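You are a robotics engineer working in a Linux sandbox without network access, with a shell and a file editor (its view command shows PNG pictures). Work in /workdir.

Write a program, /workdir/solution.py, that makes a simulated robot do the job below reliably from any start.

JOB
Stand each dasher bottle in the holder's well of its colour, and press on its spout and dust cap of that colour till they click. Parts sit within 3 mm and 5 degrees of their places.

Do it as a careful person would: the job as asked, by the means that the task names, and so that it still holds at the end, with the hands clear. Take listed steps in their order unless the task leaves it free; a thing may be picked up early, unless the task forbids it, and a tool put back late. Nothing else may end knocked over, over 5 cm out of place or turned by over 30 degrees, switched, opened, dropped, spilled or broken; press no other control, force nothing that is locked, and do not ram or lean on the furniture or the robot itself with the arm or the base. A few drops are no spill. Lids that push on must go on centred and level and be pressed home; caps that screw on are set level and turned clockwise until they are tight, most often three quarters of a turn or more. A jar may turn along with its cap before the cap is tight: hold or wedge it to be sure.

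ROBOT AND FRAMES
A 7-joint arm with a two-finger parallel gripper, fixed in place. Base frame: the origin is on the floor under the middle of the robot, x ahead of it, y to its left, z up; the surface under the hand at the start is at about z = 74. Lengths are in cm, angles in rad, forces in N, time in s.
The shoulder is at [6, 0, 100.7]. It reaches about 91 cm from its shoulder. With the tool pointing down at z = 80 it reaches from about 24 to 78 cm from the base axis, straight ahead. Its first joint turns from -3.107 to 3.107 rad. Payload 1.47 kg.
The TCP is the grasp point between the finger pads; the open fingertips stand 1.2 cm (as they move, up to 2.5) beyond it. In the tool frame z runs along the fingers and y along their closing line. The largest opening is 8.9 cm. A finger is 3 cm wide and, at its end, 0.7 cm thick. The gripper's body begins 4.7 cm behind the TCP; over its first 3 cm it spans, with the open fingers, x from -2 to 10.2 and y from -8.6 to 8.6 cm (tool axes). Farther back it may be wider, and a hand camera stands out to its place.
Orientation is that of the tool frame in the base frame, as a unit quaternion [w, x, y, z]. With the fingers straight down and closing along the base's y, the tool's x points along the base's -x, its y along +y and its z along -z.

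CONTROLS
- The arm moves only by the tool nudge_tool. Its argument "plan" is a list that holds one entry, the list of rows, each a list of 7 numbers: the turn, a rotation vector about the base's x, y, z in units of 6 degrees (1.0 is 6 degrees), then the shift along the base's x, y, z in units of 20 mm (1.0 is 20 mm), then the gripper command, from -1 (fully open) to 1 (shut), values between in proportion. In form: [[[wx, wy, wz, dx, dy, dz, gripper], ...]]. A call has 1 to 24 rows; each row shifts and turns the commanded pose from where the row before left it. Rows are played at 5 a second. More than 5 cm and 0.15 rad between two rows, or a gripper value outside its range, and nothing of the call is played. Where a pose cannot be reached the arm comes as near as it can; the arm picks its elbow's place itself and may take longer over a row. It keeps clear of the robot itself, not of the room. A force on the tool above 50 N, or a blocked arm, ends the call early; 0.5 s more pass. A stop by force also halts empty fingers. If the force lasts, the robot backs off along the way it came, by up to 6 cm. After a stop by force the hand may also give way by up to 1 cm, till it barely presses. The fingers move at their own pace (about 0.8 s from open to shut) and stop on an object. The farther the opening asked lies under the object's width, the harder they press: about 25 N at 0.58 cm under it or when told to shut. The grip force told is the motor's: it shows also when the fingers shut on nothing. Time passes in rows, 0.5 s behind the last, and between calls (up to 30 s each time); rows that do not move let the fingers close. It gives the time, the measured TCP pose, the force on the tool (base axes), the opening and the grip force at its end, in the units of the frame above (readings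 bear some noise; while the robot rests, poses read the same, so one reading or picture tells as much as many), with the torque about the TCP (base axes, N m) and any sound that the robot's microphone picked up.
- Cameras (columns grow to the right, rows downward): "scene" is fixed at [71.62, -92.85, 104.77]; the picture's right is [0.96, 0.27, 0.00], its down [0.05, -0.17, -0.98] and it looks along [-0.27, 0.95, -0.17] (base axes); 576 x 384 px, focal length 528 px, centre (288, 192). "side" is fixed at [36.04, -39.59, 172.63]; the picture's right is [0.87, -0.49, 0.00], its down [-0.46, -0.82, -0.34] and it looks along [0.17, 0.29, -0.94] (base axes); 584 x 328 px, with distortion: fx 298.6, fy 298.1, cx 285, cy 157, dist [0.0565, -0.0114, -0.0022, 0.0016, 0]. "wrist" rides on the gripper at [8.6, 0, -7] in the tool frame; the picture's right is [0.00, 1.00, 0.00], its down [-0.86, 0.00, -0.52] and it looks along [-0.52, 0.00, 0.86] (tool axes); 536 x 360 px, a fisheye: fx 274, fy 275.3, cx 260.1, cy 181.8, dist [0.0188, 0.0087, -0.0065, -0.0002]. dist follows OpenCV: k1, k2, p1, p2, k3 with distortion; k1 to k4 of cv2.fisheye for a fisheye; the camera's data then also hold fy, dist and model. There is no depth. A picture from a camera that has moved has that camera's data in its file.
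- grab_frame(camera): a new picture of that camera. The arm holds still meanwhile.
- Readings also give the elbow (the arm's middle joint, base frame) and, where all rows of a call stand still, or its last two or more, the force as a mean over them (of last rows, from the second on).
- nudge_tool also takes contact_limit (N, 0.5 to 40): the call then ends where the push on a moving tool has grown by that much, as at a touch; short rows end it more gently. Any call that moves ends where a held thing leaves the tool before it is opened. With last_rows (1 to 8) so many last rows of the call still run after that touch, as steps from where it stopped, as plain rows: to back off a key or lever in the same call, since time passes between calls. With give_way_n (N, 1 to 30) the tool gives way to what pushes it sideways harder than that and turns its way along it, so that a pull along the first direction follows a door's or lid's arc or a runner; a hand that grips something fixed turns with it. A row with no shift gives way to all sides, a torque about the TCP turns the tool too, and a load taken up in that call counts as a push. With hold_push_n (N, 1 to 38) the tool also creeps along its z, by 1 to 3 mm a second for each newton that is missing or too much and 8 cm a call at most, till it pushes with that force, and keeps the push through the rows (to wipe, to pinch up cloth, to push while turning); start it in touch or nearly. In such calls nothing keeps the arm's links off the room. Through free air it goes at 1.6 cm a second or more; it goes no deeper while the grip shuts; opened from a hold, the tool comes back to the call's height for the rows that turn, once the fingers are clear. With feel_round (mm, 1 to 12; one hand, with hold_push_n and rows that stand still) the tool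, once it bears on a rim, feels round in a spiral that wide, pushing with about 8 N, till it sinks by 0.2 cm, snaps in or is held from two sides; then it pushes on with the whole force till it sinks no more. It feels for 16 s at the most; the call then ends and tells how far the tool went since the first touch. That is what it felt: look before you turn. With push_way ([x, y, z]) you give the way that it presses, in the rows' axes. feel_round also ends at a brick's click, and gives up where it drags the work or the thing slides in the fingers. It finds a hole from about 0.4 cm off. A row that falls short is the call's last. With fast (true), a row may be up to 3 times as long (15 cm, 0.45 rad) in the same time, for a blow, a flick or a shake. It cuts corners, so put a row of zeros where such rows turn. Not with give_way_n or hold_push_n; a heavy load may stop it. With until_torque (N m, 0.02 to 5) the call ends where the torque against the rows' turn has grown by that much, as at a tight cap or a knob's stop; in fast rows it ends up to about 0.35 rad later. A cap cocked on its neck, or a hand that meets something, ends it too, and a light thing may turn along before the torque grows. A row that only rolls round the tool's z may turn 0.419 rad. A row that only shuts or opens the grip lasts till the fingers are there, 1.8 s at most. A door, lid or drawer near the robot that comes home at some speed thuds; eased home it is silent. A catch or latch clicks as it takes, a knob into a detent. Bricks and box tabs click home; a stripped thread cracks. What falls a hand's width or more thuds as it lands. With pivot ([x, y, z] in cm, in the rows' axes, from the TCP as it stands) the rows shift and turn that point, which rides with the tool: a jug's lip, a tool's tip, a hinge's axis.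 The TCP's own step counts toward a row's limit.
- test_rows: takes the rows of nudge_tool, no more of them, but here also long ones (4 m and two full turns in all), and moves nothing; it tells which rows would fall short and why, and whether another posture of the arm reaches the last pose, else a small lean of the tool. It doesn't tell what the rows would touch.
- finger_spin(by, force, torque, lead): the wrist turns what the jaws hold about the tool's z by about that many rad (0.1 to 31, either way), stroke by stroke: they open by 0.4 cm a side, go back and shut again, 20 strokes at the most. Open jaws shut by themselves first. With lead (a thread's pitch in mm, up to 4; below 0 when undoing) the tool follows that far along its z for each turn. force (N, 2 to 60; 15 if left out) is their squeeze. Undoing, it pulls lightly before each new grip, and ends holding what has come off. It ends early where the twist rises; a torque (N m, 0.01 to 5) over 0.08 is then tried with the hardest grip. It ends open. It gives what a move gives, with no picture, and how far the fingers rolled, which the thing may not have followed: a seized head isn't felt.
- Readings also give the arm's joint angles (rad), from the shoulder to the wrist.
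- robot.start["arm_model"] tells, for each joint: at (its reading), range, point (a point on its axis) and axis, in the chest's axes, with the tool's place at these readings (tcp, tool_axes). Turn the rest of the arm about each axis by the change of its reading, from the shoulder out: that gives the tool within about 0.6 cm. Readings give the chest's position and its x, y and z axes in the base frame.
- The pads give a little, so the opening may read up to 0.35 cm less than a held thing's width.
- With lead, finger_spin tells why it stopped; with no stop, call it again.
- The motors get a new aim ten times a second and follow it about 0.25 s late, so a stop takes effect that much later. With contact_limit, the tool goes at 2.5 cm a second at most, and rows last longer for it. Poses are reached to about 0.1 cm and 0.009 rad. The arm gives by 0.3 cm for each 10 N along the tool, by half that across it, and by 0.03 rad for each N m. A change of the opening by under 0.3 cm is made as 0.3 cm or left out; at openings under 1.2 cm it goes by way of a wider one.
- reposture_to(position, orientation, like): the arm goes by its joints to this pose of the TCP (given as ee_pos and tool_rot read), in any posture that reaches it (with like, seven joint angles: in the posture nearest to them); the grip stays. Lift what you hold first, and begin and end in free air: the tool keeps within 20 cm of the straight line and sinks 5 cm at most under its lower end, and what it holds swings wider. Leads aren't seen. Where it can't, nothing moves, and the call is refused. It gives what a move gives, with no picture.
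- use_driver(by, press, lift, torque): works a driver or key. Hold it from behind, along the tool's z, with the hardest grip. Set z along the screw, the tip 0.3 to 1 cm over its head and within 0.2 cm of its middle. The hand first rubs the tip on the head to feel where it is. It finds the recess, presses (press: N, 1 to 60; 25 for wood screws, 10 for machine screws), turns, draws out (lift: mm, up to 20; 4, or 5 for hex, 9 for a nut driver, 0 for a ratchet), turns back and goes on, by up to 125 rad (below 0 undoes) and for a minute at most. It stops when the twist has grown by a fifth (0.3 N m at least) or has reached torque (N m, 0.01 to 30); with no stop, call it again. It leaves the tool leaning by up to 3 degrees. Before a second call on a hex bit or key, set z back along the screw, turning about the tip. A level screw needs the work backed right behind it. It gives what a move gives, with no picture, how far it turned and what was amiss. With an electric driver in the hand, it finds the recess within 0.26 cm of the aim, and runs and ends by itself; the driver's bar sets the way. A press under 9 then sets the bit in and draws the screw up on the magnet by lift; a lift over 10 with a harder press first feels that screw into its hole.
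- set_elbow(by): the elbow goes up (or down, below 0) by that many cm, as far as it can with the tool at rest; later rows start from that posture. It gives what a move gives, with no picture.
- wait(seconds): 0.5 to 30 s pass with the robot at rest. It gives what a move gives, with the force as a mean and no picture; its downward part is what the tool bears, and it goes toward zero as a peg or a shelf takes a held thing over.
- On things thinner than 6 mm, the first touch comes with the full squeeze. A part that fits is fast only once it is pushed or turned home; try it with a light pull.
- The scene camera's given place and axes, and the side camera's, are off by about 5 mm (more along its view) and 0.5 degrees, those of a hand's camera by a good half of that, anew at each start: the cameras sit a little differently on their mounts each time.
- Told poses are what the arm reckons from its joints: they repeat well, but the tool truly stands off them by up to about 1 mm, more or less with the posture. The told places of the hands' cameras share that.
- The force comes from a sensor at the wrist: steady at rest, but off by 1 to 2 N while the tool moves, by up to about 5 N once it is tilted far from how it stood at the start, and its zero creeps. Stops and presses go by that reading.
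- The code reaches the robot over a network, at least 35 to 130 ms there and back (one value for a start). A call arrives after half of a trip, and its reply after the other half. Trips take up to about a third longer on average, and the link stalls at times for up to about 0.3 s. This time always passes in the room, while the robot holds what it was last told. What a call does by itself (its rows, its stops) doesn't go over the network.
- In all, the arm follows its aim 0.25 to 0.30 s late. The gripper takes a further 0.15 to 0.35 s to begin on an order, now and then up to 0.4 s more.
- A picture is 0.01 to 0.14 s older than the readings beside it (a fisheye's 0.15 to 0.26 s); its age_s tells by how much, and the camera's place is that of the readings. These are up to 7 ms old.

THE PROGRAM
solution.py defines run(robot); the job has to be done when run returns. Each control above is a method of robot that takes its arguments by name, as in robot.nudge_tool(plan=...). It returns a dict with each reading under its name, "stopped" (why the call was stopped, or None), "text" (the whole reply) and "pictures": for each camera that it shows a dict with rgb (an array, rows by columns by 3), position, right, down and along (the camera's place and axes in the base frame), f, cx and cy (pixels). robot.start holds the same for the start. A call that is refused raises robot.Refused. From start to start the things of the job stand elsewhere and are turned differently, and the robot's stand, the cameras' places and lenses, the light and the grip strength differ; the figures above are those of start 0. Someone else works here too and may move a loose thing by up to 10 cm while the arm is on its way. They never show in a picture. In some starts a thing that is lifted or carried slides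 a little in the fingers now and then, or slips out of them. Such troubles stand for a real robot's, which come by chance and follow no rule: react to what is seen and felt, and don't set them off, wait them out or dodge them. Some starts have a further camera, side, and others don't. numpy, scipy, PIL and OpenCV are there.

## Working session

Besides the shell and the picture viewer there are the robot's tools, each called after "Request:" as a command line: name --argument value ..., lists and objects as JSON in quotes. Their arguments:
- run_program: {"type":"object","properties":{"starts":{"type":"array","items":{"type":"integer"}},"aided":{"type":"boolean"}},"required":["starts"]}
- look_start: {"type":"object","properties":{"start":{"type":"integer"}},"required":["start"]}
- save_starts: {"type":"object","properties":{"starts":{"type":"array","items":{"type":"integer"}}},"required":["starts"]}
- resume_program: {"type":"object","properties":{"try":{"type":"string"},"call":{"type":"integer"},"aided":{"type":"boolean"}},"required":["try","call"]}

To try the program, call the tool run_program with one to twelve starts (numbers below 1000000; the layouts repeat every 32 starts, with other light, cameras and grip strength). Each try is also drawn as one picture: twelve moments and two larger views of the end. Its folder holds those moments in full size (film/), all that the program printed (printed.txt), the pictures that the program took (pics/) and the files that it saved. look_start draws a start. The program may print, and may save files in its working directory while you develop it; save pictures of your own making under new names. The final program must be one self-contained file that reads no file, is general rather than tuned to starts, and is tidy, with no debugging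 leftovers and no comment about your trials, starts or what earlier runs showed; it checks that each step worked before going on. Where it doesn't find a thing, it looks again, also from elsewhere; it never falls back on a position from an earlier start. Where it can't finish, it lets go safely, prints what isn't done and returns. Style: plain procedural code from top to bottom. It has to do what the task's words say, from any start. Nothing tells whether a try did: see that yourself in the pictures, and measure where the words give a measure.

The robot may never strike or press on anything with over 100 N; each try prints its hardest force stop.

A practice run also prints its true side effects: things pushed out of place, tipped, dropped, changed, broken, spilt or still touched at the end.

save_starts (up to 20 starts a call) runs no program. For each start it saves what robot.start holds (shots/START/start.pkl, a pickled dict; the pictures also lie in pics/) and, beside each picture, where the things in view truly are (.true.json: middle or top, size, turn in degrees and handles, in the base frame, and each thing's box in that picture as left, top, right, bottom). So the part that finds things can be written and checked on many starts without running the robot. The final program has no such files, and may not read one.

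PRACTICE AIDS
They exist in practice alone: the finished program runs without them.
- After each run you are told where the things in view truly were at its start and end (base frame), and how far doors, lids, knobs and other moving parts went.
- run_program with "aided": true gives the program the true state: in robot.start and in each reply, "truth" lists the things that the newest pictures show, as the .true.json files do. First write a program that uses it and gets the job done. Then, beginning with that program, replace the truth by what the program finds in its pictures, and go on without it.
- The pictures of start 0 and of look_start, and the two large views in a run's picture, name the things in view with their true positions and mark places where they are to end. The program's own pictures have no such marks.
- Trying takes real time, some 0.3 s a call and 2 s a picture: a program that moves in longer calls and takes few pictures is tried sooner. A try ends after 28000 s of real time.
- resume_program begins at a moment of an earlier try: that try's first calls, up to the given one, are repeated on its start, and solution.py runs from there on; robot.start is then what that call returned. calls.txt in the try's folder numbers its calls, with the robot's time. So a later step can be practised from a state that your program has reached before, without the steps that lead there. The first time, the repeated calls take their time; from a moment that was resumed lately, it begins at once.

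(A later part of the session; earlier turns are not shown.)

View /workdir/v/top.png

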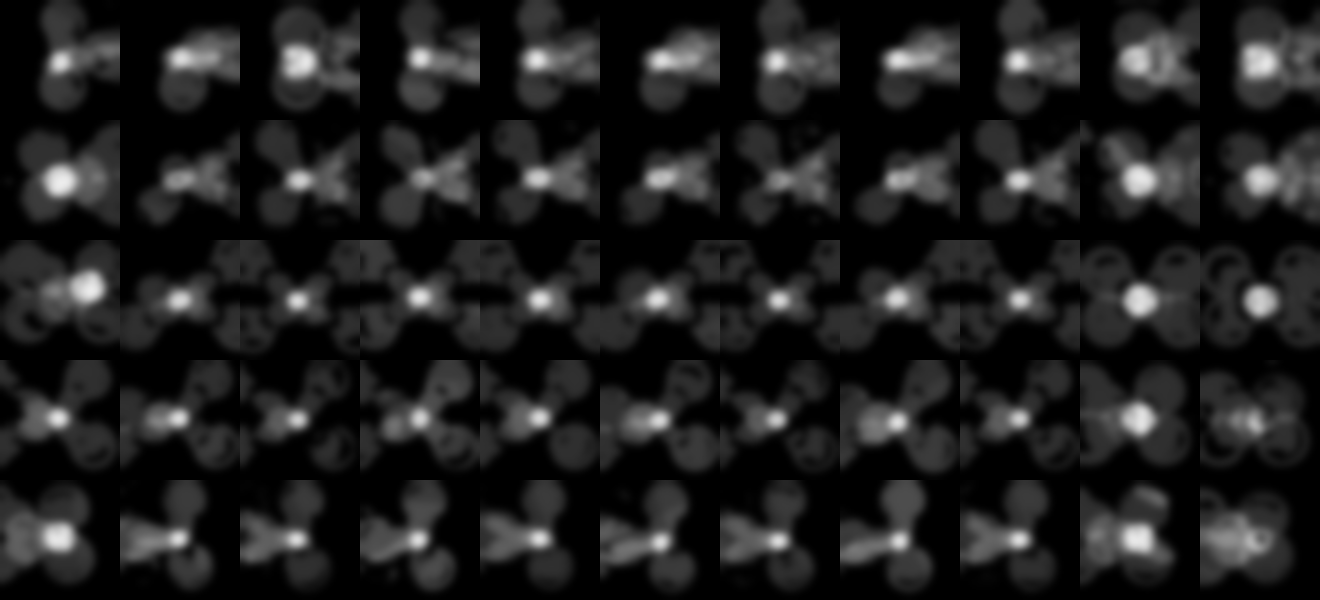

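```bash
cd /workdir && ls && wc -l src/*.py && cat build.py && cat src/p1.py
```

```text
a1.py
a10.py
a11.py
a2.py
a3.py
a4.py
a5.py
a6.py
a7.py
a8.py
a9.py
all2.sh
b1.py
b2.py
b3.py
b4.py
ba0.py
build.py
c1.py
cam0.py
d.py
e1.py
e2.py
e3.py
e4.py
ed.py
k0.py
lg.sh
lib0.py
mkx2.py
mont.py
pics
pv.py
runs
seg.sh
shots
show.sh
sim.py
solution.py
src
src_v1
start0
syn.py
tr.py
up.py
v
vis1.py
   58 src/dev.py
  258 src/p1.py
  121 src/p2.py
  240 src/p3.py
  195 src/p4.py
  163 src/p5.py
  247 src/p6.py
   21 src/x1.py
   26 src/x2.py
   12 src/x3.py
 1341 total
import sys,re
parts=sys.argv[1:]
final='final' in parts
txt=''.join(open(f'/workdir/src/{p}.py').read() for p in parts if p!='final')
if final: txt=''.join(l for l in txt.splitlines(True) if '#DBG' not in l)
open('/workdir/solution.py','w').write(txt)
print(len(txt.splitlines()),'lines')
"""Stands five dasher bottles in their wells and presses on their spouts and dust caps.

Lengths are in cm, in the base frame. A thing is a body of revolution, placed by the middle of its lower end
(base) and its axis. A pose is a pair of the TCP's position and the tool's rotation matrix.
"""
from functools import lru_cache
from itertools import product
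from types import SimpleNamespace

import cv2
import numpy as np
from scipy.optimize import least_squares
from scipy.spatial.transform import Rotation

UP = np.array([0.0, 0.0, 1.0])
TABLE = 74.0
COLOURS = ["red", "yellow", "green", "blue", "purple"]

# Sections of each kind of thing: lower and upper height, lower and upper radius, and what it is made of.
PLASTIC, GLASS, RUBBER, STEEL = range(4)
SECTIONS = {
    "bottle": [(0, 7.0, 2.2, 2.2, GLASS), (7.0, 8.6, 2.2, 1.17, GLASS), (8.6, 10.5, 1.17, 1.17, GLASS)],
    "spout": [(1.6, 3.0, 1.3, 1.3, PLASTIC), (0, 1.6, 0.78, 0.8, RUBBER), (3.0, 6.1, 0.36, 0.17, STEEL)],
    "dust cap": [(0, 3.6, 0.95, 0.68, PLASTIC)],
}
LENGTH = {"bottle": 10.5, "spout": 6.1, "dust cap": 3.6}
MIDDLE = {"bottle": 3.5, "spout": 2.3, "dust cap": 1.8}
LYING_HEIGHT = {"bottle": 2.2, "spout": 1.3, "dust cap": 0.82}
LYING_DIP = {"bottle": 0.0, "spout": 0.0, "dust cap": 0.072}
GOES_ON = {"spout": "bottle", "dust cap": "spout"}
SEAT_HEIGHT = {"spout": 8.9, "dust cap": 3.0}
RIM_HEIGHT = {"bottle": 2.6, "spout": 1.6, "dust cap": 2.9}
ENTERED_HEIGHT = {"bottle": 1.3, "spout": 1.05, "dust cap": 1.7}
LEAST_MATCH = {"bottle": 0.22, "spout": 0.36, "dust cap": 0.42}

# Grips across a thing: the angle of the fingers from its axis, the height of the fingertips on it and its width there.
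GRIPS = {
    "bottle": [(0, 8.65, 2.3), (15, 8.75, 2.3), (30, 8.9, 2.3), (60, 4.7, 4.4)],
    "spout": [(0, 1.75, 2.6), (15, 2.1, 2.6), (30, 1.9, 2.6), (50, 2.3, 2.6), (60, 2.4, 2.6), (75, 2.5, 2.6), (90, 2.3, 2.6),
              (105, 2.3, 2.6), (120, 2.3, 2.6), (130, 2.3, 2.6), (0, 3.4, 0.65), (15, 3.6, 0.65), (30, 3.9, 0.65)],
    "dust cap": [(0, 0.7, 1.75), (15, 0.9, 1.75), (30, 1.1, 1.7), (50, 1.45, 1.6), (60, 1.55, 1.6), (75, 1.7, 1.7),
                 (90, 1.8, 1.8), (105, 1.9, 1.8), (120, 2.1, 1.8), (130, 2.2, 1.8)],
}
# Pinches on a lying thing: the place along it, the width gripped, how far it is turned from lying along the pads, and a cost.
PINCHES = {
    "bottle": [(3.5, 4.4, 0, 0.8), (9.5, 2.3, 0, 0.8)],
    "spout": [(2.3, 2.6, 0, 0.8), (0.9, 1.6, 0, 0.8), (3.9, 0.6, 0, 1.3), (3.05, 6.1, 90, 1.3), (2.3, 1.4, 90, 2.0),
              (2.3, 2.6, 20, 2.2), (2.3, 2.6, -20, 2.2)],
    "dust cap": [(0.6, 1.8, 0, 0.8), (3.0, 1.55, 0, 0.8), (1.8, 3.6, 90, 0.8), (1.8, 3.6, 78, 1.2), (1.8, 3.6, 102, 1.2),
                 (1.6, 1.7, 20, 2.2), (1.6, 1.7, -20, 2.2)],
}
GRIP_DEPTH = {"bottle": 1.2, "spout": 1.1, "dust cap": 0.62}
DIRECT_COST = 4.5

WELL_PITCH = 6.8
WELL_FLOOR = 1.0
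RING_RADII = (2.47, 3.11)
HOLDER_HALF = np.array([17.0, 3.75, 1.8])
BLOCK_HALF = np.array([12.0, 2.25, 1.3])
BOARD_LEAN = np.radians(27)

SHOULDER = np.array([6.0, 0.0, 100.7])
UPPER_ARM = np.array([5.25, 0.0, 29.3])
FOREARM = np.array([-7.75, 0.0, 34.25])
HAND = np.array([-7.6, 0.0, 24.69])
FLANGE = np.diag([-1.0, -1.0, 1.0])
JOINT_RANGE = np.array([[-3.0, -2.0, -3.0, 0.5, -3.0, -1.6, -3.0], [3.0, 2.0, 3.0, 3.0, 3.0, 3.0, 3.0]])
EASY_RANGE = np.array([[-2.9, -1.2, -1.6, 0.55, -1.8, -1.4, -2.9], [2.9, 1.9, 1.6, 2.9, 1.8, 2.7, 2.9]])
CAMERA = np.array([8.6, 0.0, -7.0])
VIEW_TILT = np.radians(23)
FULL_OPENING = 8.88

# Boxes round the gripper's body, its side box, the wrist, the camera and its strut: x, y and z ranges in the tool frame.
HAND_BOXES = [(-2.2, 2.2, -5, 5, -7.5, -4.6), (-3.6, 3.6, -5.2, 5.2, -17, -7.5), (-5.6, -3.3, -2.5, 2.5, -11.7, -8.1),
              (-3.8, 3.8, -3.8, 3.8, -24, -17), (7.6, 10.5, -1.4, 1.4, -9.7, -6.6), (3.5, 8, -1, 1, -12.5, -9)]


# ---------------------------------------------------------------- geometry

def norm(v):
    return np.linalg.norm(v, axis=-1)


def unit(v):
    return v / (norm(v)[..., None] + 1e-12)


def ramp(x, zero, one):
    return np.clip((x - zero) / (one - zero), 0, 1)


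def wrap(angle):
    return (angle + np.pi) % (2 * np.pi) - np.pi


def bearing(v):
    return np.arctan2(v[1], v[0])


def rot_z(angle):
    c, s, o = np.cos(angle), np.sin(angle), np.zeros_like(angle)
    return np.stack([c, -s, o, s, c, o, o, o, o + 1], -1).reshape(np.shape(angle) + (3, 3))


def rot_y(angle):
    c, s, o = np.cos(angle), np.sin(angle), np.zeros_like(angle)
    return np.stack([c, o, s, o, o + 1, o, -s, o, c], -1).reshape(np.shape(angle) + (3, 3))


def rot_about(vector):
    return Rotation.from_rotvec(vector).as_matrix()


def tool_frame(heading, tilt):
    """The tool with its camera on the side of `heading`, its fingers pointing `tilt` from straight down to that side."""
    return rot_z(heading) @ rot_y(-tilt) @ np.diag([1.0, -1.0, -1.0])


def raised(pose, by):
    return pose[0] + by * UP, pose[1]


def middle(thing):
    return thing.base + MIDDLE[thing.kind] * thing.axis


def forward(q):
    """TCP, tool rotation, elbow and wrist for joint angles."""
    rot = rot_z(q[..., 0]) @ rot_y(q[..., 1]) @ rot_z(q[..., 2])
    elbow = SHOULDER + rot @ UPPER_ARM
    rot = rot @ rot_y(q[..., 3])
    wrist = elbow + rot @ FOREARM
    rot = rot @ rot_z(q[..., 4]) @ rot_y(q[..., 5])
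    return wrist + rot @ HAND, rot @ rot_z(q[..., 6]) @ FLANGE, elbow, wrist


def strain(q):
    """How far postures are from an easy one: elbow up, wrist untwisted, arm neither folded nor stretched."""
    return (q[..., 2] ** 2 + 0.2 * q[..., 4] ** 2 + 0.02 * q[..., 6] ** 2 + 2 * ramp(q[..., 3], 2.55, 2.9)
            + ramp(q[..., 3], 0.9, 0.55) + ramp(q[..., 1], -0.6, -1.1) + ramp(q[..., 5], -0.9, -1.4)
            + 0.5 * ramp(abs(q[..., 6]), 2.5, 2.9))


def unlikeness(q, other):
    """How far postures are apart. The first and third joints stand nearly in line, so that mainly their sum counts."""
    d = q - other
    return np.hypot(d[..., 0] + d[..., 2], norm(d[..., 1:] * [1, 0.3, 1, 1, 1, 1]))


def posture(pose, near=None):
    """The easiest joint angles for a pose (or those nearest to `near`), or None if it is out of reach."""
    low, high = EASY_RANGE if near is None else JOINT_RANGE
    q7 = np.linspace(low[6], high[6], 500)
    rot6 = pose[1] @ FLANGE @ rot_z(-q7)
    span = pose[0] - rot6 @ HAND - SHOULDER
    bend = (norm(span) ** 2 - UPPER_ARM @ UPPER_ARM - FOREARM @ FOREARM) / (2 * norm(UPPER_ARM) * norm(FOREARM))
    q4 = np.arctan2(*UPPER_ARM[::2]) - np.arctan2(*FOREARM[::2]) + np.arccos(np.clip(bend, -1, 1))
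    in_forearm = rot_y(-q4) @ UPPER_ARM + FOREARM
    in_hand = np.einsum("nji,nj->ni", rot6, span)
    sine = -in_hand[:, 1] / in_forearm[:, 0]
    twist = np.arcsin(np.clip(sine, -1, 1))
    found = []
    for q5 in (twist, wrap(np.pi - twist)):
        q6 = wrap(np.arctan2(in_forearm[:, 0] * np.cos(q5), in_forearm[:, 2]) - np.arctan2(in_hand[:, 0], in_hand[:, 2]))
        m = rot6 @ rot_y(-q6) @ rot_z(-q5) @ rot_y(-q4)
        for s in (1, -1):
            found.append(np.stack([np.arctan2(s * m[:, 1, 2], s * m[:, 0, 2]), s * np.arccos(np.clip(m[:, 2, 2], -1, 1)),
                                   np.arctan2(s * m[:, 2, 1], -s * m[:, 2, 0]), q4, q5, q6, q7], 1))
    q = np.concatenate(found)[np.tile((abs(bend) < 1) & (abs(sine) < 1), 4)]
    q += np.outer(q[:, 2] * (abs(q[:, 1]) < 0.02), [1, 0, -1, 0, 0, 0, 0])
    q = q[((q >= low) & (q <= high)).all(1)]
    if len(q):
        return q[np.argmin(strain(q) if near is None else unlikeness(q, near) + 0.1 * strain(q))]
    return None


def fingertip(opening):
    """How far the fingertips stand beyond the TCP."""
    return np.sqrt(30.25 - (opening / 2 - 0.9) ** 2) - 3


def box_surface(x0, x1, y0, y1, z0, z1):
    ticks = [np.linspace(a, b, int((b - a) / 2) + 2) for a, b in ((x0, x1), (y0, y1), (z0, z1))]
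    grid = np.stack(np.meshgrid(*ticks), -1).reshape(-1, 3)
    return grid[((grid == (x0, y0, z0)) | (grid == (x1, y1, z1))).any(1)]


@lru_cache(maxsize=64)
def hand_points(opening):
    """Points on the hand in the tool frame, and the gap that each is to keep."""
    profile = [(0, 0), (0.7, 0), (0.7, 1.0), (1.3, 1.3), (1.35, 2.5), (1.4, 3.7), (2.6, 4.8), (3.8, 5.9), (4.8, 7), (4.6, 8.5)]
    fingers = np.array([(x, side * (opening / 2 + out), fingertip(opening) - back)
                        for out, back in profile for x in np.linspace(-1.5, 1.5, 5) for side in (1, -1)])
    points = np.concatenate([fingers] + [box_surface(*box) for box in HAND_BOXES])
    return points, 0.1 + 0.7 * ramp(fingertip(opening) - points[:, 2], 2, 8)


def thing_points(kind, base, axis):
    """Points on the surface of a thing."""
    across = unit(np.cross(axis, [0.3, 0.9, 0.1]))
    rim = np.array([rot_about(axis * a) @ across for a in np.arange(8) * np.pi / 4])
    return np.concatenate([base + (h0 + t * (h1 - h0)) * axis + (r0 + t * (r1 - r0)) * rim
                           for h0, h1, r0, r1, _ in SECTIONS[kind] for t in (0, 0.5, 1)])


def box_distance(box, points):
    over = abs((points - box.centre) @ box.frame) - box.half
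    return norm(np.maximum(over, 0)) + np.minimum(over.max(-1), 0)


def thing_distance(thing, points):
    height = (points - thing.base) @ thing.axis
    radius = norm(points - thing.base - height[..., None] * thing.axis)
    gaps = []
    for h0, h1, r0, r1, _ in SECTIONS[thing.kind]:
        out, over = radius - np.interp(height, (h0, h1), (r0, r1)), abs(height - (h0 + h1) / 2) - (h1 - h0) / 2
        gaps.append(np.hypot(np.maximum(out, 0), np.maximum(over, 0)) + np.minimum(np.maximum(out, over), 0))
    return np.min(gaps, 0)


def distance(job, points, things):
    """Distance of points from the robot's column, the fittings on the table and the given things."""
    gaps = np.hypot(norm(points[..., :2] - SHOULDER[:2]), np.maximum(points[..., 2] - 106, 0)) - 9
    for box in job.fittings.values():
        gaps = np.minimum(gaps, box_distance(box, points))
    for thing in things:
        close = norm(points - middle(thing)) < np.minimum(gaps, 9) + 0.7 * LENGTH[thing.kind]
        if close.any():
            gaps[close] = np.minimum(gaps[close], thing_distance(thing, points[close]))
    return gaps


def located(job, but=None):
    return [t for t in job.things if t.base is not None and t is not but]


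def by_holder(job, along, behind, height):
    """The point that far along the row of wells, behind it and above the table."""
    return np.array([*job.place[:2], TABLE + height]) + rot_z(job.place[3]) @ [along, behind, 0]


def well_floor(job, colour):
    return by_holder(job, (COLOURS.index(colour) - 2) * WELL_PITCH, 0, WELL_FLOOR)


def arm_gap(job, q, things):
    """The least gap between the forearm or the wrist and the table, its fittings or the given things."""
    tcp, rot, elbow, wrist = forward(q)
    forearm, housing = np.linspace(elbow, wrist, 7), 5 * unit(np.cross(rot[..., 2], wrist - tcp))
    spots = np.concatenate([forearm, forearm[-2:] + housing, forearm[-2:] - housing, [tcp - 25 * rot[..., 2]]])
    return min(spots[..., 2].min() - TABLE, distance(job, spots, things).min()) - 4.6


def edge_risk(job, points):
    """How much less than 20 cm of table there is round each point."""
    if job.table is None:
        return np.zeros(len(points))
    return np.array([max(0, 20 - cv2.pointPolygonTest(job.table, (float(x), float(y)), True)) for x, y, _ in points])
```

```bash
cd /workdir && cat src/p2.py
```

```text
# ---------------------------------------------------------------- motion

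def note(job, reply):
    """Keeps the readings of a reply."""
    job.reading = reply
    job.pose = np.array(reply["ee_pos"], float), Rotation.from_quat(np.roll(reply["tool_rot"], -1)).as_matrix()
    job.clicked |= any(word in str(reply.get("heard")) for word in ("snap", "click"))
    if job.held and reply["opening"] < 0.45 * job.hold.width:
        dbg('SLIPPED OUT', job.held.colour, job.held.kind)  #DBG
        job.held = None
    return reply


def move(job, *poses, step=3.0, **guard):
    """Moves the tool straight from pose to pose, `step` cm a row at most. Tells whether it went all the way."""
    rows = []
    for last, pose in zip((job.aim, *poses), poses):
        shift, turn = pose[0] - last[0], Rotation.from_matrix(pose[1] @ last[1].T).as_rotvec()
        count = int(max(1, np.ceil(norm(shift) / step), np.ceil(norm(turn) / 0.14)))
        rows += [[*(turn / count / np.radians(6)).tolist(), *(shift / count / 2).tolist(), job.grip]] * count
    for done in range(0, len(rows), 24):
        reply = note(job, job.robot.nudge_tool(plan=[rows[done:done + 24]], **guard))
        if reply["stopped"] or any(key.startswith("out of reach") for key in reply):
            job.aim = job.pose
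            return False
    job.aim = poses[-1]
    return True


def set_opening(job, opening):
    job.grip = float(np.clip(1 - 2 * opening / FULL_OPENING, -1, 1))
    note(job, job.robot.nudge_tool(plan=[[[0.0] * 6 + [job.grip]]]))


def swing_is_free(job, q0, q1):
    """Whether the empty hand and the arm stay clear as the joints turn from q0 to q1."""
    q = np.linspace(q0, q1, 40)
    tcp, rot, _, _ = forward(q)
    points = tcp[:, None] + hand_points(round(job.reading["opening"], 1))[0][::3] @ rot.transpose(0, 2, 1)
    return (points[..., 2].min() > job.floor and arm_gap(job, q, located(job)) > 3
            and distance(job, points, located(job)).min() > 3)


def swing(job, pose):
    """Takes the empty hand to a pose in the easiest posture: straight up as far as needed, across by the joints, and down."""
    start, joints = job.aim, np.array(job.reading["joint angles"])
    for rise, drop in sorted(product((0, 3, 6, 9, 12, 16, 21, 27), repeat=2), key=lambda pair: sum(pair) + max(pair)):
        q0, q1 = posture(raised(start, rise), joints) if rise else joints, posture(raised(pose, drop))
        if q0 is None or q1 is None or unlikeness(q0, joints) > 0.6 + rise / 20 or not swing_is_free(job, q0, q1):
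            continue
        dbg('travel', pose[0], 'rise', rise, 'drop', drop, joints, q1)  #DBG
        if rise and not move(job, raised(start, rise)):
            return False
        try:
            note(job, job.robot.reposture_to(position=raised(pose, drop)[0].tolist(), like=q1.tolist(),
                                             orientation=np.roll(Rotation.from_matrix(pose[1]).as_quat(), 1).tolist()))
        except job.robot.Refused:
            dbg('REFUSED', joints, '->', q1, level=0)  #DBG
            return False
        job.aim = job.pose if job.reading["stopped"] else raised(pose, drop)
        return not job.reading["stopped"] and (not drop or move(job, pose, step=2))
    return False


def clear_heights(job, cloud, floor):
    """By how much each set of points has to be raised to pass over the floor and everything on the table."""
    lifts = np.maximum(0, floor - cloud[..., 2].min(1))
    low = np.arange(len(cloud))
    while len(low) and lifts.max() < 35:
        low = low[distance(job, cloud[low] + lifts[low, None, None] * UP, located(job)).min(1) < 2.2]
        lifts[low] += 1
    return lifts


def arm_follows(job, joints, poses):
    for pose in poses[1::2]:
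        before, joints = joints, posture(pose, joints)
        if joints is None or unlikeness(joints, before) > 1 or arm_gap(job, joints, located(job)) < 1.5:
            return False
    return True


def route(job, start, joints, pose):
    """Poses from `start` to `pose`, or above it, that take hand and load no higher than they must go; None if there are none."""
    goal = posture(pose)
    if goal is None:
        return None
    count = int(max(norm(pose[0] - start[0]) / 1.5, abs(goal - joints).max() / 0.11)) + 3
    t = np.linspace(0, 1, count)
    arc, rots, _, _ = forward(np.linspace(joints, goal, count))
    points, floor = hand_points(round(job.reading["opening"], 1))[0][::3], job.floor
    if job.held:
        points = np.concatenate([points, thing_points(job.held.kind, job.hold.base, job.hold.axis)])
        floor = TABLE + 4.5 if len(located(job)) == len(job.things) - 1 else floor
        axes = rots @ job.hold.axis
        if min(axes[0, 2], axes[-1, 2]) > 0.99:
            rots = rot_about(np.cross(axes, UP)) @ rots
    rots[0], rots[-1] = start[1], pose[1]
    bow = np.outer(np.sin(np.pi * t), unit(np.cross(UP, pose[0] - start[0])))
    routes = []
    for detour in (0 * bow, 5 * bow, -5 * bow, 10 * bow, -10 * bow, arc - np.linspace(arc[0], arc[-1], count)):
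        line = np.linspace(start[0], pose[0], count) + detour
        line[1:-1, 2] = min(start[0][2], pose[0][2])
        heights = line[:, 2] + clear_heights(job, line[:, None] + points @ rots.transpose(0, 2, 1), floor)
        heights = (heights - 1.5 * np.maximum(abs(t - t[:, None]) * (count - 1) - 1, 0)).max(1)
        line[:, 2] = np.minimum(np.maximum.accumulate(heights), np.maximum.accumulate(heights[::-1])[::-1])
        routes.append((line[:, 2].mean() + 0.1 * norm(detour).max() + 0.4 * edge_risk(job, line).mean(), list(zip(line, rots))))
    return next((poses for _, poses in sorted(routes, key=lambda r: r[0]) if arm_follows(job, joints, poses)), None)


def travel(job, pose):
    """Goes to a pose: the empty hand by the joints if it can, a load along a low route."""
    if not job.held and swing(job, pose):
        return True
    poses = route(job, job.aim, np.array(job.reading["joint angles"]), pose)
    dbg('route', pose[0], 'NO ROUTE' if poses is None else (len(poses), np.array([p[0][2] for p in poses[::4]]).round()), level=int(poses is not None))  #DBG
    if poses is None or not move(job, *poses, step=2.2):
        return False
    return poses[-1][0][2] < pose[0][2] + 0.1 or move(job, pose, step=0.5, contact_limit=5)
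```

```bash
cd /workdir && cat src/p3.py
```

```text
# ---------------------------------------------------------------- pictures

def colour_maps(rgb):
    """How much each pixel has of each of the five colours, and how dark it is, how like wood and how much of an edge."""
    image = cv2.GaussianBlur(rgb.astype(np.float32) / 255, (0, 0), 0.7)
    hue, sat, val = cv2.split(cv2.cvtColor(image, cv2.COLOR_RGB2HSV))
    wood = (hue > 18) & (hue < 48) & (sat > 0.22) & (sat < 0.65) & (val > 0.3)
    wood_hue, wood_sat = (np.median(hue[wood]), np.median(sat[wood])) if wood.sum() > 2000 else (32, 0.42)
    red = (hue + 180) % 360 - 180
    yellow = np.minimum(hue - wood_hue, 20) / 12 + (sat - wood_sat - 0.13) / 0.3
    maps = [ramp(red, 0.65 * wood_hue, 0.25 * wood_hue) * ramp(red, -30, -18) * ramp(sat, 0.2, 0.4),
            ramp(yellow, 0.45, 1.15) * ramp(hue, 85, 70) * ramp(hue - wood_hue, -4, 0) * ramp(sat, 0.15, 0.3),
            ramp(hue, 65, 100) * ramp(hue, 175, 160) * ramp(sat, 0.12, 0.3),
            ramp(hue, 185, 200) * ramp(hue, 250, 238) * ramp(sat, 0.15, 0.35),
            ramp(hue, 245, 260) * ramp(hue, 340, 320) * ramp(sat, 0.17, 0.35)]
    maps = {name: np.float32(m * ramp(sat * val, 0.03, 0.07)) for name, m in zip(COLOURS, maps)}
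    maps["dark"] = -np.log(image + np.float32(0.08)).mean(2)
    maps["wood"] = np.float32(ramp(abs(hue - wood_hue), 14, 8) * ramp(sat / wood_sat, 0.5, 0.75) * ramp(val, 0.1, 0.2))
    maps["edge"] = np.minimum(np.hypot(*np.gradient(np.log(image + np.float32(0.08)), axis=(0, 1))).max(2) * 8, 1)
    return maps


def aim_camera(pic, correction):
    pic.position = pic.told[0] + pic.told[1] @ correction[:3]
    pic.axes = pic.told[1] @ rot_about(correction[3:])


def project(pic, points):
    d = (points - pic.position) @ pic.axes
    off = np.hypot(d[..., 0], d[..., 1]) + 1e-9
    angle = np.minimum(np.arctan2(off, d[..., 2]), 1.5)
    a2, k = angle * angle, pic.dist
    return pic.centre + pic.focal * d[..., :2] * (angle * (1 + a2 * (k[0] + a2 * (k[1] + a2 * (k[2] + a2 * k[3])))) / off)[..., None]


def sample(image, pixels):
    return cv2.remap(image, np.float32(pixels), None, cv2.INTER_LINEAR)


def paint(image, pic, points, value, grow=1):
    """Fills the outline of a convex body."""
    hull = cv2.convexHull(np.int32(np.round(project(pic, points))))
    cv2.fillConvexPoly(image, hull, value)
    cv2.polylines(image, [hull], True, value, grow)


def mount(pic, correction):
    """Sets a picture's camera place (the told one, corrected in the camera's axes) and masks the fingers in it."""
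    aim_camera(pic, correction)
    pic.free = np.pad(np.ones(np.array(pic.rgb.shape[:2]) - 8, np.float32), 4)
    tip = fingertip(pic.opening)
    for side, (thickness, near, far) in product((1, -1), ((1.3, 0, 3.8), (3.5, 3, 7))):
        inner, outer = sorted(side * (pic.opening / 2 + np.array([0.1, thickness])))
        paint(pic.free, pic, pic.pose[0] + box_surface(-1.55, 1.55, inner, outer, tip - far, tip - near) @ pic.pose[1].T, 0)


def unpack(frame, pose, opening, correction):
    axes = Rotation.from_matrix(np.stack([frame["right"], frame["down"], frame["along"]], 1)).as_matrix()
    pic = SimpleNamespace(told=(np.array(frame["position"]), axes), pose=pose, opening=opening, dist=frame["dist"],
                          centre=np.array([frame["cx"], frame["cy"]]), focal=np.array([frame["f"], frame["fy"]]),
                          rgb=frame["rgb"], maps=colour_maps(frame["rgb"]))
    mount(pic, correction)
    return pic


def take_picture(job):
    note(job, job.robot.wait(seconds=0.6))
    frame = job.robot.grab_frame(camera="wrist")["pictures"]["wrist"]
    return unpack(frame, job.pose, job.reading["opening"], job.correction)


def view_pose(eye, target, heading):
    """The pose that puts the camera at `eye`, with `target` in the part of the picture that the fingers leave free."""
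    sight = unit(target - eye)
    turn = np.cross(-UP, sight)
    rot = rot_about(unit(turn) * np.arccos(-sight[2])) @ tool_frame(heading, VIEW_TILT)
    return eye - rot @ CAMERA, rot


def look_from(job, eye, target, turn=0.0):
    """A picture of `target` from `eye`, or from as near to it as the arm gets; None if it gets to no such place."""
    inward = unit((SHOULDER - eye) * [1, 1, 0])
    for back, share in ((0, 1), (0, 0.5), (0, 0), (5, 0), (-5, 0), (10, 0), (-10, 0), (16, 0), (24, 0)):
        pose = view_pose(eye + back * inward, target, bearing(-inward) + share * turn)
        q = posture(pose)
        if q is None or strain(q) > 1.5:
            continue
        points = pose[0] + hand_points(FULL_OPENING)[0] @ pose[1].T
        if distance(job, points, located(job)).min() > 2.5 and travel(job, pose):
            if job.grip > -1:
                set_opening(job, FULL_OPENING)
            return take_picture(job)
    return None


def plan_grid(origin, frame, half, step):
    """Points of a level grid round `origin`, with columns along the frame's x and rows along its y."""
    x, y = np.meshgrid(*[np.arange(-h, h + step / 2, step) for h in half])
    return origin + np.stack([x, y, 0 * x], -1) @ frame.T


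def plan_view(views, name, grid):
    """The mean over the views (pictures with their masks) of one map, as it falls on a grid of points."""
    total, weight = 0, 0.3
    for pic, mask in views:
        pixels = project(pic, grid)
        seen = sample(mask, pixels)
        total, weight = total + seen * sample(pic.maps[name], pixels), weight + seen
    return total / weight


def edge_offsets(image, pixels, normals, reach):
    """How far along each normal the nearest strong fall of the image lies, and how large that fall is."""
    t = np.arange(-reach - 1.5, reach + 1.6, 0.5)
    values = sample(image, pixels[:, None] + normals[:, None] * t[:, None])
    falls, t = values[:, :-4] - values[:, 4:], t[2:-2]
    best = (falls * np.exp(-0.5 * (t / (reach + 0.5)) ** 2)).argmax(1)
    size = falls[np.arange(len(best)), best]
    weights = np.clip(falls - 0.5 * size[:, None], 0, None) * (abs(t - t[best, None]) <= 2)
    return weights @ t / (weights.sum(1) + 1e-9), size


# ---------------------------------------------------------------- finding the holder, the block, the board and the table

def spot_row(pics, names, grid, radius, pitch):
    """How well five rings in a row show in the named maps, and the row's centre and heading."""
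    step = norm(grid[0, 1] - grid[0, 0])
    off = abs(norm(plan_grid(np.zeros(3), np.eye(3), [step * np.ceil(radius / step + 4)] * 2, step)) - radius) / step
    kernel = np.float32((off < 1) / (off < 1).sum() - (abs(off - 3) < 1) / (abs(off - 3) < 1).sum())
    views = [(pic, pic.free) for pic in pics]
    rings = {name: np.sqrt(np.clip(cv2.filter2D(plan_view(views, name, grid), -1, kernel), 0, 1)) for name in set(names)}
    best = (-1, None)
    for heading in np.radians(np.arange(0, 360, 1.0)):
        along = rot_z(heading)[:2, 0] * pitch / step
        total = sum(np.roll(rings[name], np.int32(np.round((2 - i) * along)), (1, 0)) for i, name in enumerate(names)) / 5
        if total.max() > best[0]:
            best = (total.max(), np.append(grid.reshape(-1, 3)[total.argmax()], heading))
    return best


def ring_points(place, grow=0.0):
    """Points on the inner and outer edges of the rings, and +1 for outer ones, -1 for inner ones."""
    well, outer, angle = [a.ravel() for a in np.meshgrid(np.arange(-2, 3), [0, 1], np.arange(32) * np.pi / 16)]
    radius = np.take(RING_RADII, outer) + grow
    local = np.stack([well * WELL_PITCH + radius * np.cos(angle), radius * np.sin(angle), 0 * angle], 1)
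    return place[:3] + local @ rot_z(place[3]).T, 2 * outer - 1


def fit_rings(pics, place, correction):
    """Fits the holder's place (x, y, z, heading) and the camera's mount to the rings' edges in the pictures."""
    def misses(x, edges):
        for pic in pics:
            aim_camera(pic, x[4:])
        points = ring_points(x[:4])[0]
        gaps = [((project(pic, points[ok]) - pixels) * normals).sum(1) for pic, (ok, pixels, normals) in zip(pics, edges)]
        return np.concatenate(gaps + [(x[2:3] - TABLE - 3.6) / 0.003, x[4:7] / 0.2, x[7:] / 0.005])

    x = np.concatenate([place, correction])
    for reach in (4, 3, 2, 1.5, 1.5):
        edges = []
        points, sides = ring_points(x[:4])
        for pic in pics:
            mount(pic, x[4:])
            pixels = project(pic, points)
            outward = project(pic, ring_points(x[:4], 0.1)[0]) - pixels
            normals = unit(outward) * sides[:, None]
            offsets, size = edge_offsets(cv2.GaussianBlur(np.float32(pic.rgb.max(2)), (0, 0), 0.6), pixels, normals, reach)
            ok = (size > 20) & (norm(outward) > 0.35) & (sample(pic.free, pixels[None])[0] > 0.99)
            edges.append((ok, (pixels + normals * offsets[:, None])[ok], normals[ok]))
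        x = least_squares(misses, x, loss="cauchy", f_scale=0.5, x_scale="jac", args=(edges,)).x
    for pic in pics:
        mount(pic, x[4:])
    return x[:4], x[4:]


def standing_box(place, half):
    return SimpleNamespace(centre=np.array([place[0], place[1], TABLE + half[2]]), frame=rot_z(place[3]), half=half)


def leaning_board(foot, heading):
    """The room that the leaflet's board takes, from a point on its foot line."""
    frame = rot_z(heading) @ rot_about([-BOARD_LEAN, 0, 0])
    return SimpleNamespace(centre=foot + frame @ [0, 15, 10], frame=frame, half=np.array([40, 15, 20.5]))


def find_holder(job):
    """Looks round from high up until the coloured rings show."""
    pics = []
    for heading in np.radians([0, 45, 22, -40, 85, -20, 65]):
        eye = rot_z(heading) @ [48, 0, TABLE + 52]
        pics += filter(None, [look_from(job, eye, eye - 52 * UP)])
        if len(pics) >= 2:
            grid = plan_grid(np.array([35, 10, TABLE + 2 * HOLDER_HALF[2]]), np.eye(3), (60, 80), 0.4)
            match, job.place = spot_row(pics, COLOURS, grid, np.mean(RING_RADII), WELL_PITCH)
            dbg('holder', match, job.place)  #DBG
            if match > 0.4:
                return True
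    return False


def find_block(job, pics):
    grid = plan_grid(by_holder(job, 0, -4, 2 * BLOCK_HALF[2]), np.eye(3), (32, 32), 0.2)
    match, place = spot_row(pics, ["edge"] * 5, grid, 0.88, 4.8)
    dbg('block', match, place)  #DBG
    if match > 0.25:
        job.fittings["block"] = standing_box(place, BLOCK_HALF)


def find_board(job, pics):
    """Finds the line behind the holder at which the wood ends."""
    best = -1
    for heading in job.place[3] + np.radians(np.arange(-8, 9)):
        grid = plan_grid(by_holder(job, 5, 26, 0), rot_z(heading), (13, 10), 0.25)
        wood = plan_view([(pic, pic.free) for pic in pics], "wood", grid).mean(1)
        falls = wood[:-4] - wood[4:]
        if falls.max() > best:
            best = falls.max()
            job.fittings["board"] = leaning_board(grid[falls.argmax() + 1].mean(0), heading)


def find_table(job, pics):
    """Finds the outline of the table round the holder, and spots that lie well inside it."""
    grid = plan_grid(by_holder(job, 4, 4, 0), rot_z(job.place[3]), (40, 36), 0.5)
    wood = np.uint8(plan_view([(pic, pic.free) for pic in pics], "wood", grid) > 0.6)
    wood = cv2.morphologyEx(wood, cv2.MORPH_OPEN, np.ones((7, 7)))
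    wood[box_distance(job.fittings["holder"], grid) < 8] = 1
    job.table = cv2.convexHull(np.float32(grid[wood > 0][:, :2]))
    spots = grid[::5, ::5].reshape(-1, 3)
    job.spots = spots[edge_risk(job, spots) < 14]


def look_round(job, shift=0.0):
    """Pictures of the whole work place from five sides."""
    pics = []
    for along, behind, height, turn in ((-13, -11, 40, 0.7), (-13, 8, 42, 0), (2, 0, 38, -1.2), (17, 8, 42, 0), (15, -11, 40, 0.8)):
        eye = by_holder(job, along + shift, behind + shift / 2, height)
        pics += filter(None, [look_from(job, eye, by_holder(job, along * 0.6 + shift, behind * 0.6, 0), turn)])
    return pics
```

```bash
cd /workdir && cat src/p4.py
```

```text
# ---------------------------------------------------------------- finding the things

def outline(kind, base, axis, pic):
    """Points of a thing's silhouette, their outward normals in the picture, and what each is made of."""
    first = unit(np.cross(axis, base - pic.position + 1e-6))
    across = np.stack([first, np.cross(first, axis)])
    parts, hulls = [], []
    for h0, h1, r0, r1, stuff in SECTIONS[kind]:
        slope, eye = (r1 - r0) / (h1 - h0), pic.position - base - h0 * axis
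        angles = np.linspace(0, 2 * np.pi, int(16 + 12 * r0), endpoint=False)
        spokes = np.stack([np.cos(angles), np.sin(angles)], 1) @ across
        grazing = r0 + slope * (eye @ axis)
        ends = [base + h0 * axis + r0 * spokes, base + h1 * axis + r1 * spokes]
        rims = [(spokes @ eye > grazing) != (eye @ axis < 0), (spokes @ eye > grazing) != (eye @ axis > h1 - h0)]
        points = [end[rim] for end, rim in zip(ends, rims)]
        tangents = [(spokes @ across[::-1].T * [1, -1] @ across)[rim] for rim in rims]
        if abs(grazing) < norm(across @ eye):
            t = np.linspace(0.1, 0.9, int(2 + 3 * (h1 - h0)))[:, None]
            for angle in bearing(across @ eye) + np.array([1, -1]) * np.arccos(grazing / norm(across @ eye)):
                spoke = np.array([np.cos(angle), np.sin(angle)]) @ across
                points.append(base + (h0 + t * (h1 - h0)) * axis + (r0 + t * (r1 - r0)) * spoke)
                tangents.append(0 * t + axis + slope * spoke)
        points, tangents = np.concatenate(points), np.concatenate(tangents)
        pixels = project(pic, points)
        normals = unit(project(pic, points + 0.01 * tangents) - pixels)[:, ::-1] * [1, -1]
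        normals *= np.sign(((pixels - project(pic, base + (h0 + h1) / 2 * axis)) * normals).sum(1))[:, None]
        parts.append((points, normals, np.full(len(points), stuff), pixels + 0.7 * normals))
        hulls.append(cv2.convexHull(np.float32(project(pic, np.concatenate(ends))))[:, 0] if stuff <= GLASS else None)
    shown = []
    for i, (points, normals, stuff, beside) in enumerate(parts):
        keep = np.ones(len(points), bool)
        for hull in (h for j, h in enumerate(hulls) if j != i and h is not None):
            side, to = np.roll(hull, -1, 0) - hull, beside[:, None] - hull
            keep &= (side[:, 0] * to[..., 1] < side[:, 1] * to[..., 0]).any(1)
        shown.append((points[keep], normals[keep], stuff[keep]))
    return [np.concatenate(column) for column in zip(*shown)]


def box_corners(box):
    return box.centre + (np.indices((2, 2, 2)).reshape(3, 8).T * 2 - 1) * box.half @ box.frame.T


def unhidden(job, pic, thing, spot=None):
    """The mask of a picture without what would be taken for the thing or, if it is at `spot`, stand before it."""
    mask = pic.free.copy()
    rim = well_floor(job, thing.colour) + 2.6 * UP + 2.8 * rot_z(np.arange(25) * np.pi / 12)[:, :, 0]
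    for a, b in zip(rim, rim[1:]):
        paint(mask, pic, np.stack([c + s * (c - rim[1:].mean(0)) for c in (a, b) for s in (-0.12, 0.12)]), 0, 3)
    for other in located(job, but=thing):
        if spot is None:
            before = other.kind == "bottle"
        else:
            before = thing is not job.held and norm((middle(other) - pic.position)[:2]) < norm((spot - pic.position)[:2])
        if before or other.colour == thing.colour:
            for section in thing_points(other.kind, other.base, other.axis).reshape(-1, 24, 3):
                paint(mask, pic, section, 0, 5)
    for box in job.fittings.values() if spot is not None else ():
        here, nearer = box_distance(box, np.stack([spot, spot + 0.1 * unit((pic.position - spot) * [1, 1, 0])]))
        if nearer < here - 0.01 and 0.3 < here < 6:
            paint(mask, pic, box_corners(box), 0, 3)
    return mask


def fit(thing, base, axis, views, spread, frame=np.eye(3), reaches=(5, 3, 2, 1.5)):
    """Fits a thing's outline to the edges in the views (pictures with their masks).

    `spread` tells how far it may shift along and turn about the axes of `frame`. The result has the place,
    the share of the outline that lies on an edge (match) and the share that is in view (shown).
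    """
    arm, firmness = MIDDLE[thing.kind], np.append(spread, [0.1, 0.1] / np.sqrt(len(views))) ** -2.0
    centre, first_axis, change = base + arm * axis, axis, np.zeros(8)
    for reach in np.repeat(reaches, 2):
        rows = []
        for pic, mask in views:
            points, normals, stuff = outline(thing.kind, base, axis, pic)
            pixels = project(pic, points)
            by_colour, by_shade = (edge_offsets(pic.maps[name], pixels, normals, reach) for name in (thing.colour, "dark"))
            coloured = stuff == PLASTIC
            offset, size = np.where(coloured, by_colour, by_shade)
            ways = np.concatenate([frame.T[:, None] + 0 * points, np.cross(frame.T[:, None], points - base - arm * axis)])
            slopes = ((project(pic, points + 0.01 * ways) - pixels) * normals).sum(2) * 100
            rows.append([*slopes, coloured, ~coloured, offset, ramp(size, 0.08, 0.4), np.where(stuff == STEEL, 0.25, 1),
                         np.hypot(0.85, 0.05 * pic.focal[0] / norm(points - pic.position)), sample(mask, pixels[None])[0] > 0.99])
        *slopes, offsets, sharp, worth, slack, seen = np.concatenate(rows, 1)
        slopes, step, change[6:] = np.transpose(slopes), np.zeros(8), 0
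        for _ in range(4):
            w = sharp * worth * seen / (1 + ((offsets - slopes @ step) / (0.4 * reach)) ** 2) ** 2
            step = np.linalg.solve(slopes.T @ (slopes * w[:, None]) + np.diag(firmness), slopes.T @ (w * offsets) - change * firmness)
        change = change + step
        axis = rot_about(frame @ change[3:6]) @ first_axis
        base = centre + frame @ change[:3] - arm * axis
    match = (sharp * worth * seen) @ np.exp(-0.5 * ((offsets - slopes @ step) / slack) ** 2) / (worth @ seen + 10)
    return SimpleNamespace(kind=thing.kind, base=base, axis=axis, match=match, shown=worth @ seen / worth.sum())


def seat(job, thing):
    """Where a thing's base belongs, or None while what it goes on is not in its place."""
    if thing.kind == "bottle":
        return well_floor(job, thing.colour)
    below = next(t for t in job.things if t.colour == thing.colour and t.kind == GOES_ON[thing.kind])
    return below.base + SEAT_HEIGHT[thing.kind] * UP if below.home else None


def lying(kind, spot, heading):
    """Base and axis of a thing that lies with its middle over `spot`."""
    axis = (rot_z(heading) @ rot_y(LYING_DIP[kind]))[:, 0]
    return spot + LYING_HEIGHT[kind] * UP - MIDDLE[kind] * axis, axis


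def rest_places(job, kind, spot):
    """Ways in which a thing may rest with its middle over `spot`: pairs of base and axis."""
    ground = sunk = TABLE
    for name, box in job.fittings.items():
        if name != "board" and box_distance(box, np.append(spot[:2], box.centre[2])) < -0.5:
            ground, sunk = box.centre[2] + box.half[2], TABLE + WELL_FLOOR
    places = [(np.append(spot[:2], z), UP) for z in {ground, sunk}]
    if kind == "dust cap":
        places.append((np.append(spot[:2], ground + LENGTH[kind]), -UP))
    return places + [lying(kind, np.append(spot[:2], ground), heading) for heading in np.arange(12) * np.pi / 6]


def stands(thing):
    return abs(thing.axis[2]) > 0.8


def slide_spread(axis):
    """The spread of a thing that may slide and turn on its support."""
    return [1, 1, 0.01, 0.001, 0.001, 0.001 if abs(axis[2]) > 0.9 else 0.5]


def colour_spots(job, thing, pics, layers, size):
    """Places at which the pictures agree on seeing the thing's colour, at any of the groups of heights in `layers`."""
    views = [(pic, unhidden(job, pic, thing)) for pic in pics]
    grid = plan_grid(by_holder(job, 8, 4, 0), rot_z(job.place[3]), (40, 34), 0.3)
    maps = [np.mean([plan_view(views, thing.colour, grid + height * UP) for height in layer], 0) for layer in layers]
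    strength = np.max([cv2.GaussianBlur(m, (0, 0), size) for m in maps], 0) * (box_distance(job.fittings["board"], grid) > 0.5)
    spots = []
    while len(spots) < 4 and strength.max() > 0.2:
        spots.append(grid.reshape(-1, 3)[strength.argmax()])
        strength[norm(grid - spots[-1]) < 1 + 0.8 * size] = 0
    return spots


def best_fit(job, thing, spot, pics):
    """The way of resting over `spot` that suits the pictures best."""
    def merit(f):
        return f.match - 0.08 * (stands(f) != (thing.kind == "bottle" or over_fitting))

    places = rest_places(job, thing.kind, spot)
    spot = places[-1][0] + MIDDLE[thing.kind] * places[-1][1]
    over_fitting = spot[2] > TABLE + 2.5
    views = [(pic, unhidden(job, pic, thing, spot)) for pic in pics]
    views.sort(key=lambda v: norm(v[0].position - spot) - 50 * sample(v[1], project(v[0], spot[None, None]))[0, 0])
    fits = sorted((fit(thing, base, axis, views[:2], slide_spread(axis), reaches=(4, 2)) for base, axis in places), key=merit)
    level = max((fit(thing, f.base, f.axis, views, slide_spread(f.axis), reaches=(3, 2, 1.5)) for f in fits[-4:]), key=merit)
    if len(pics) > 1 and distance(job, thing_points(thing.kind, level.base, level.axis), located(job, but=thing)).min() < 0.3:
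        propped = fit(thing, level.base, level.axis, views, [1, 1, 0.5, 0.2, 0.2, 0.3])
        if propped.match > level.match + 0.12 and middle(propped)[2] > middle(level)[2] - 0.2:
            return propped
    return level


def find_things(job, pics):
    """Finds all things that are not in their places yet: the bottles first, as they hide the rest."""
    loose = [t for t in job.things if not t.home]
    for thing in loose:
        thing.base = None
    for thing in (t for t in loose if t.kind == "bottle"):
        fits = [best_fit(job, thing, spot, pics) for layer in ((1, 3, 5, 7), (2.2,))
                for spot in colour_spots(job, thing, pics, [layer], 4)[:2]]
        best = max(fits, key=lambda f: f.match + 0.15 * stands(f), default=None)
        if best and best.match > LEAST_MATCH["bottle"]:
            thing.base, thing.axis, thing.match = best.base, best.axis, best.match
    for colour in COLOURS:
        parts = [t for t in loose if t.colour == colour and t.kind != "bottle"]
        spots = colour_spots(job, parts[0], pics, [(1.1,), (2.4,), (3.6,), (4.8,)], 1.6) if parts else []
        choices = [[None] + [f for f in (best_fit(job, part, spot, pics) for spot in spots) if f.match > LEAST_MATCH[part.kind]]
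                   for part in parts]
        apart = [pair for pair in product(*choices) if len(pair) < 2 or None in pair or norm(middle(pair[0]) - middle(pair[1])) > 1.4]
        for part, best in zip(parts, max(apart, key=lambda pair: sum(f.match - 0.3 for f in pair if f))):
            if best:
                part.base, part.axis, part.match = best.base, best.axis, best.match


def refit(job, thing, pic, reaches=(5, 3, 2, 1.5)):
    """Fits a thing to one picture, from where it is thought to be. A lying cap is tried both ways round."""
    views = [(pic, unhidden(job, pic, thing, middle(thing)))]
    places = [(thing.base, thing.axis)]
    if thing.kind == "dust cap" and not stands(thing):
        other = thing.axis * [-1, -1, 1]
        places.append((middle(thing) - MIDDLE[thing.kind] * other, other))
    fits = [fit(thing, base, axis, views, slide_spread(axis), reaches=reaches) for base, axis in places]
    return fits[-1] if fits[-1].match > fits[0].match + 0.1 else fits[0]
```

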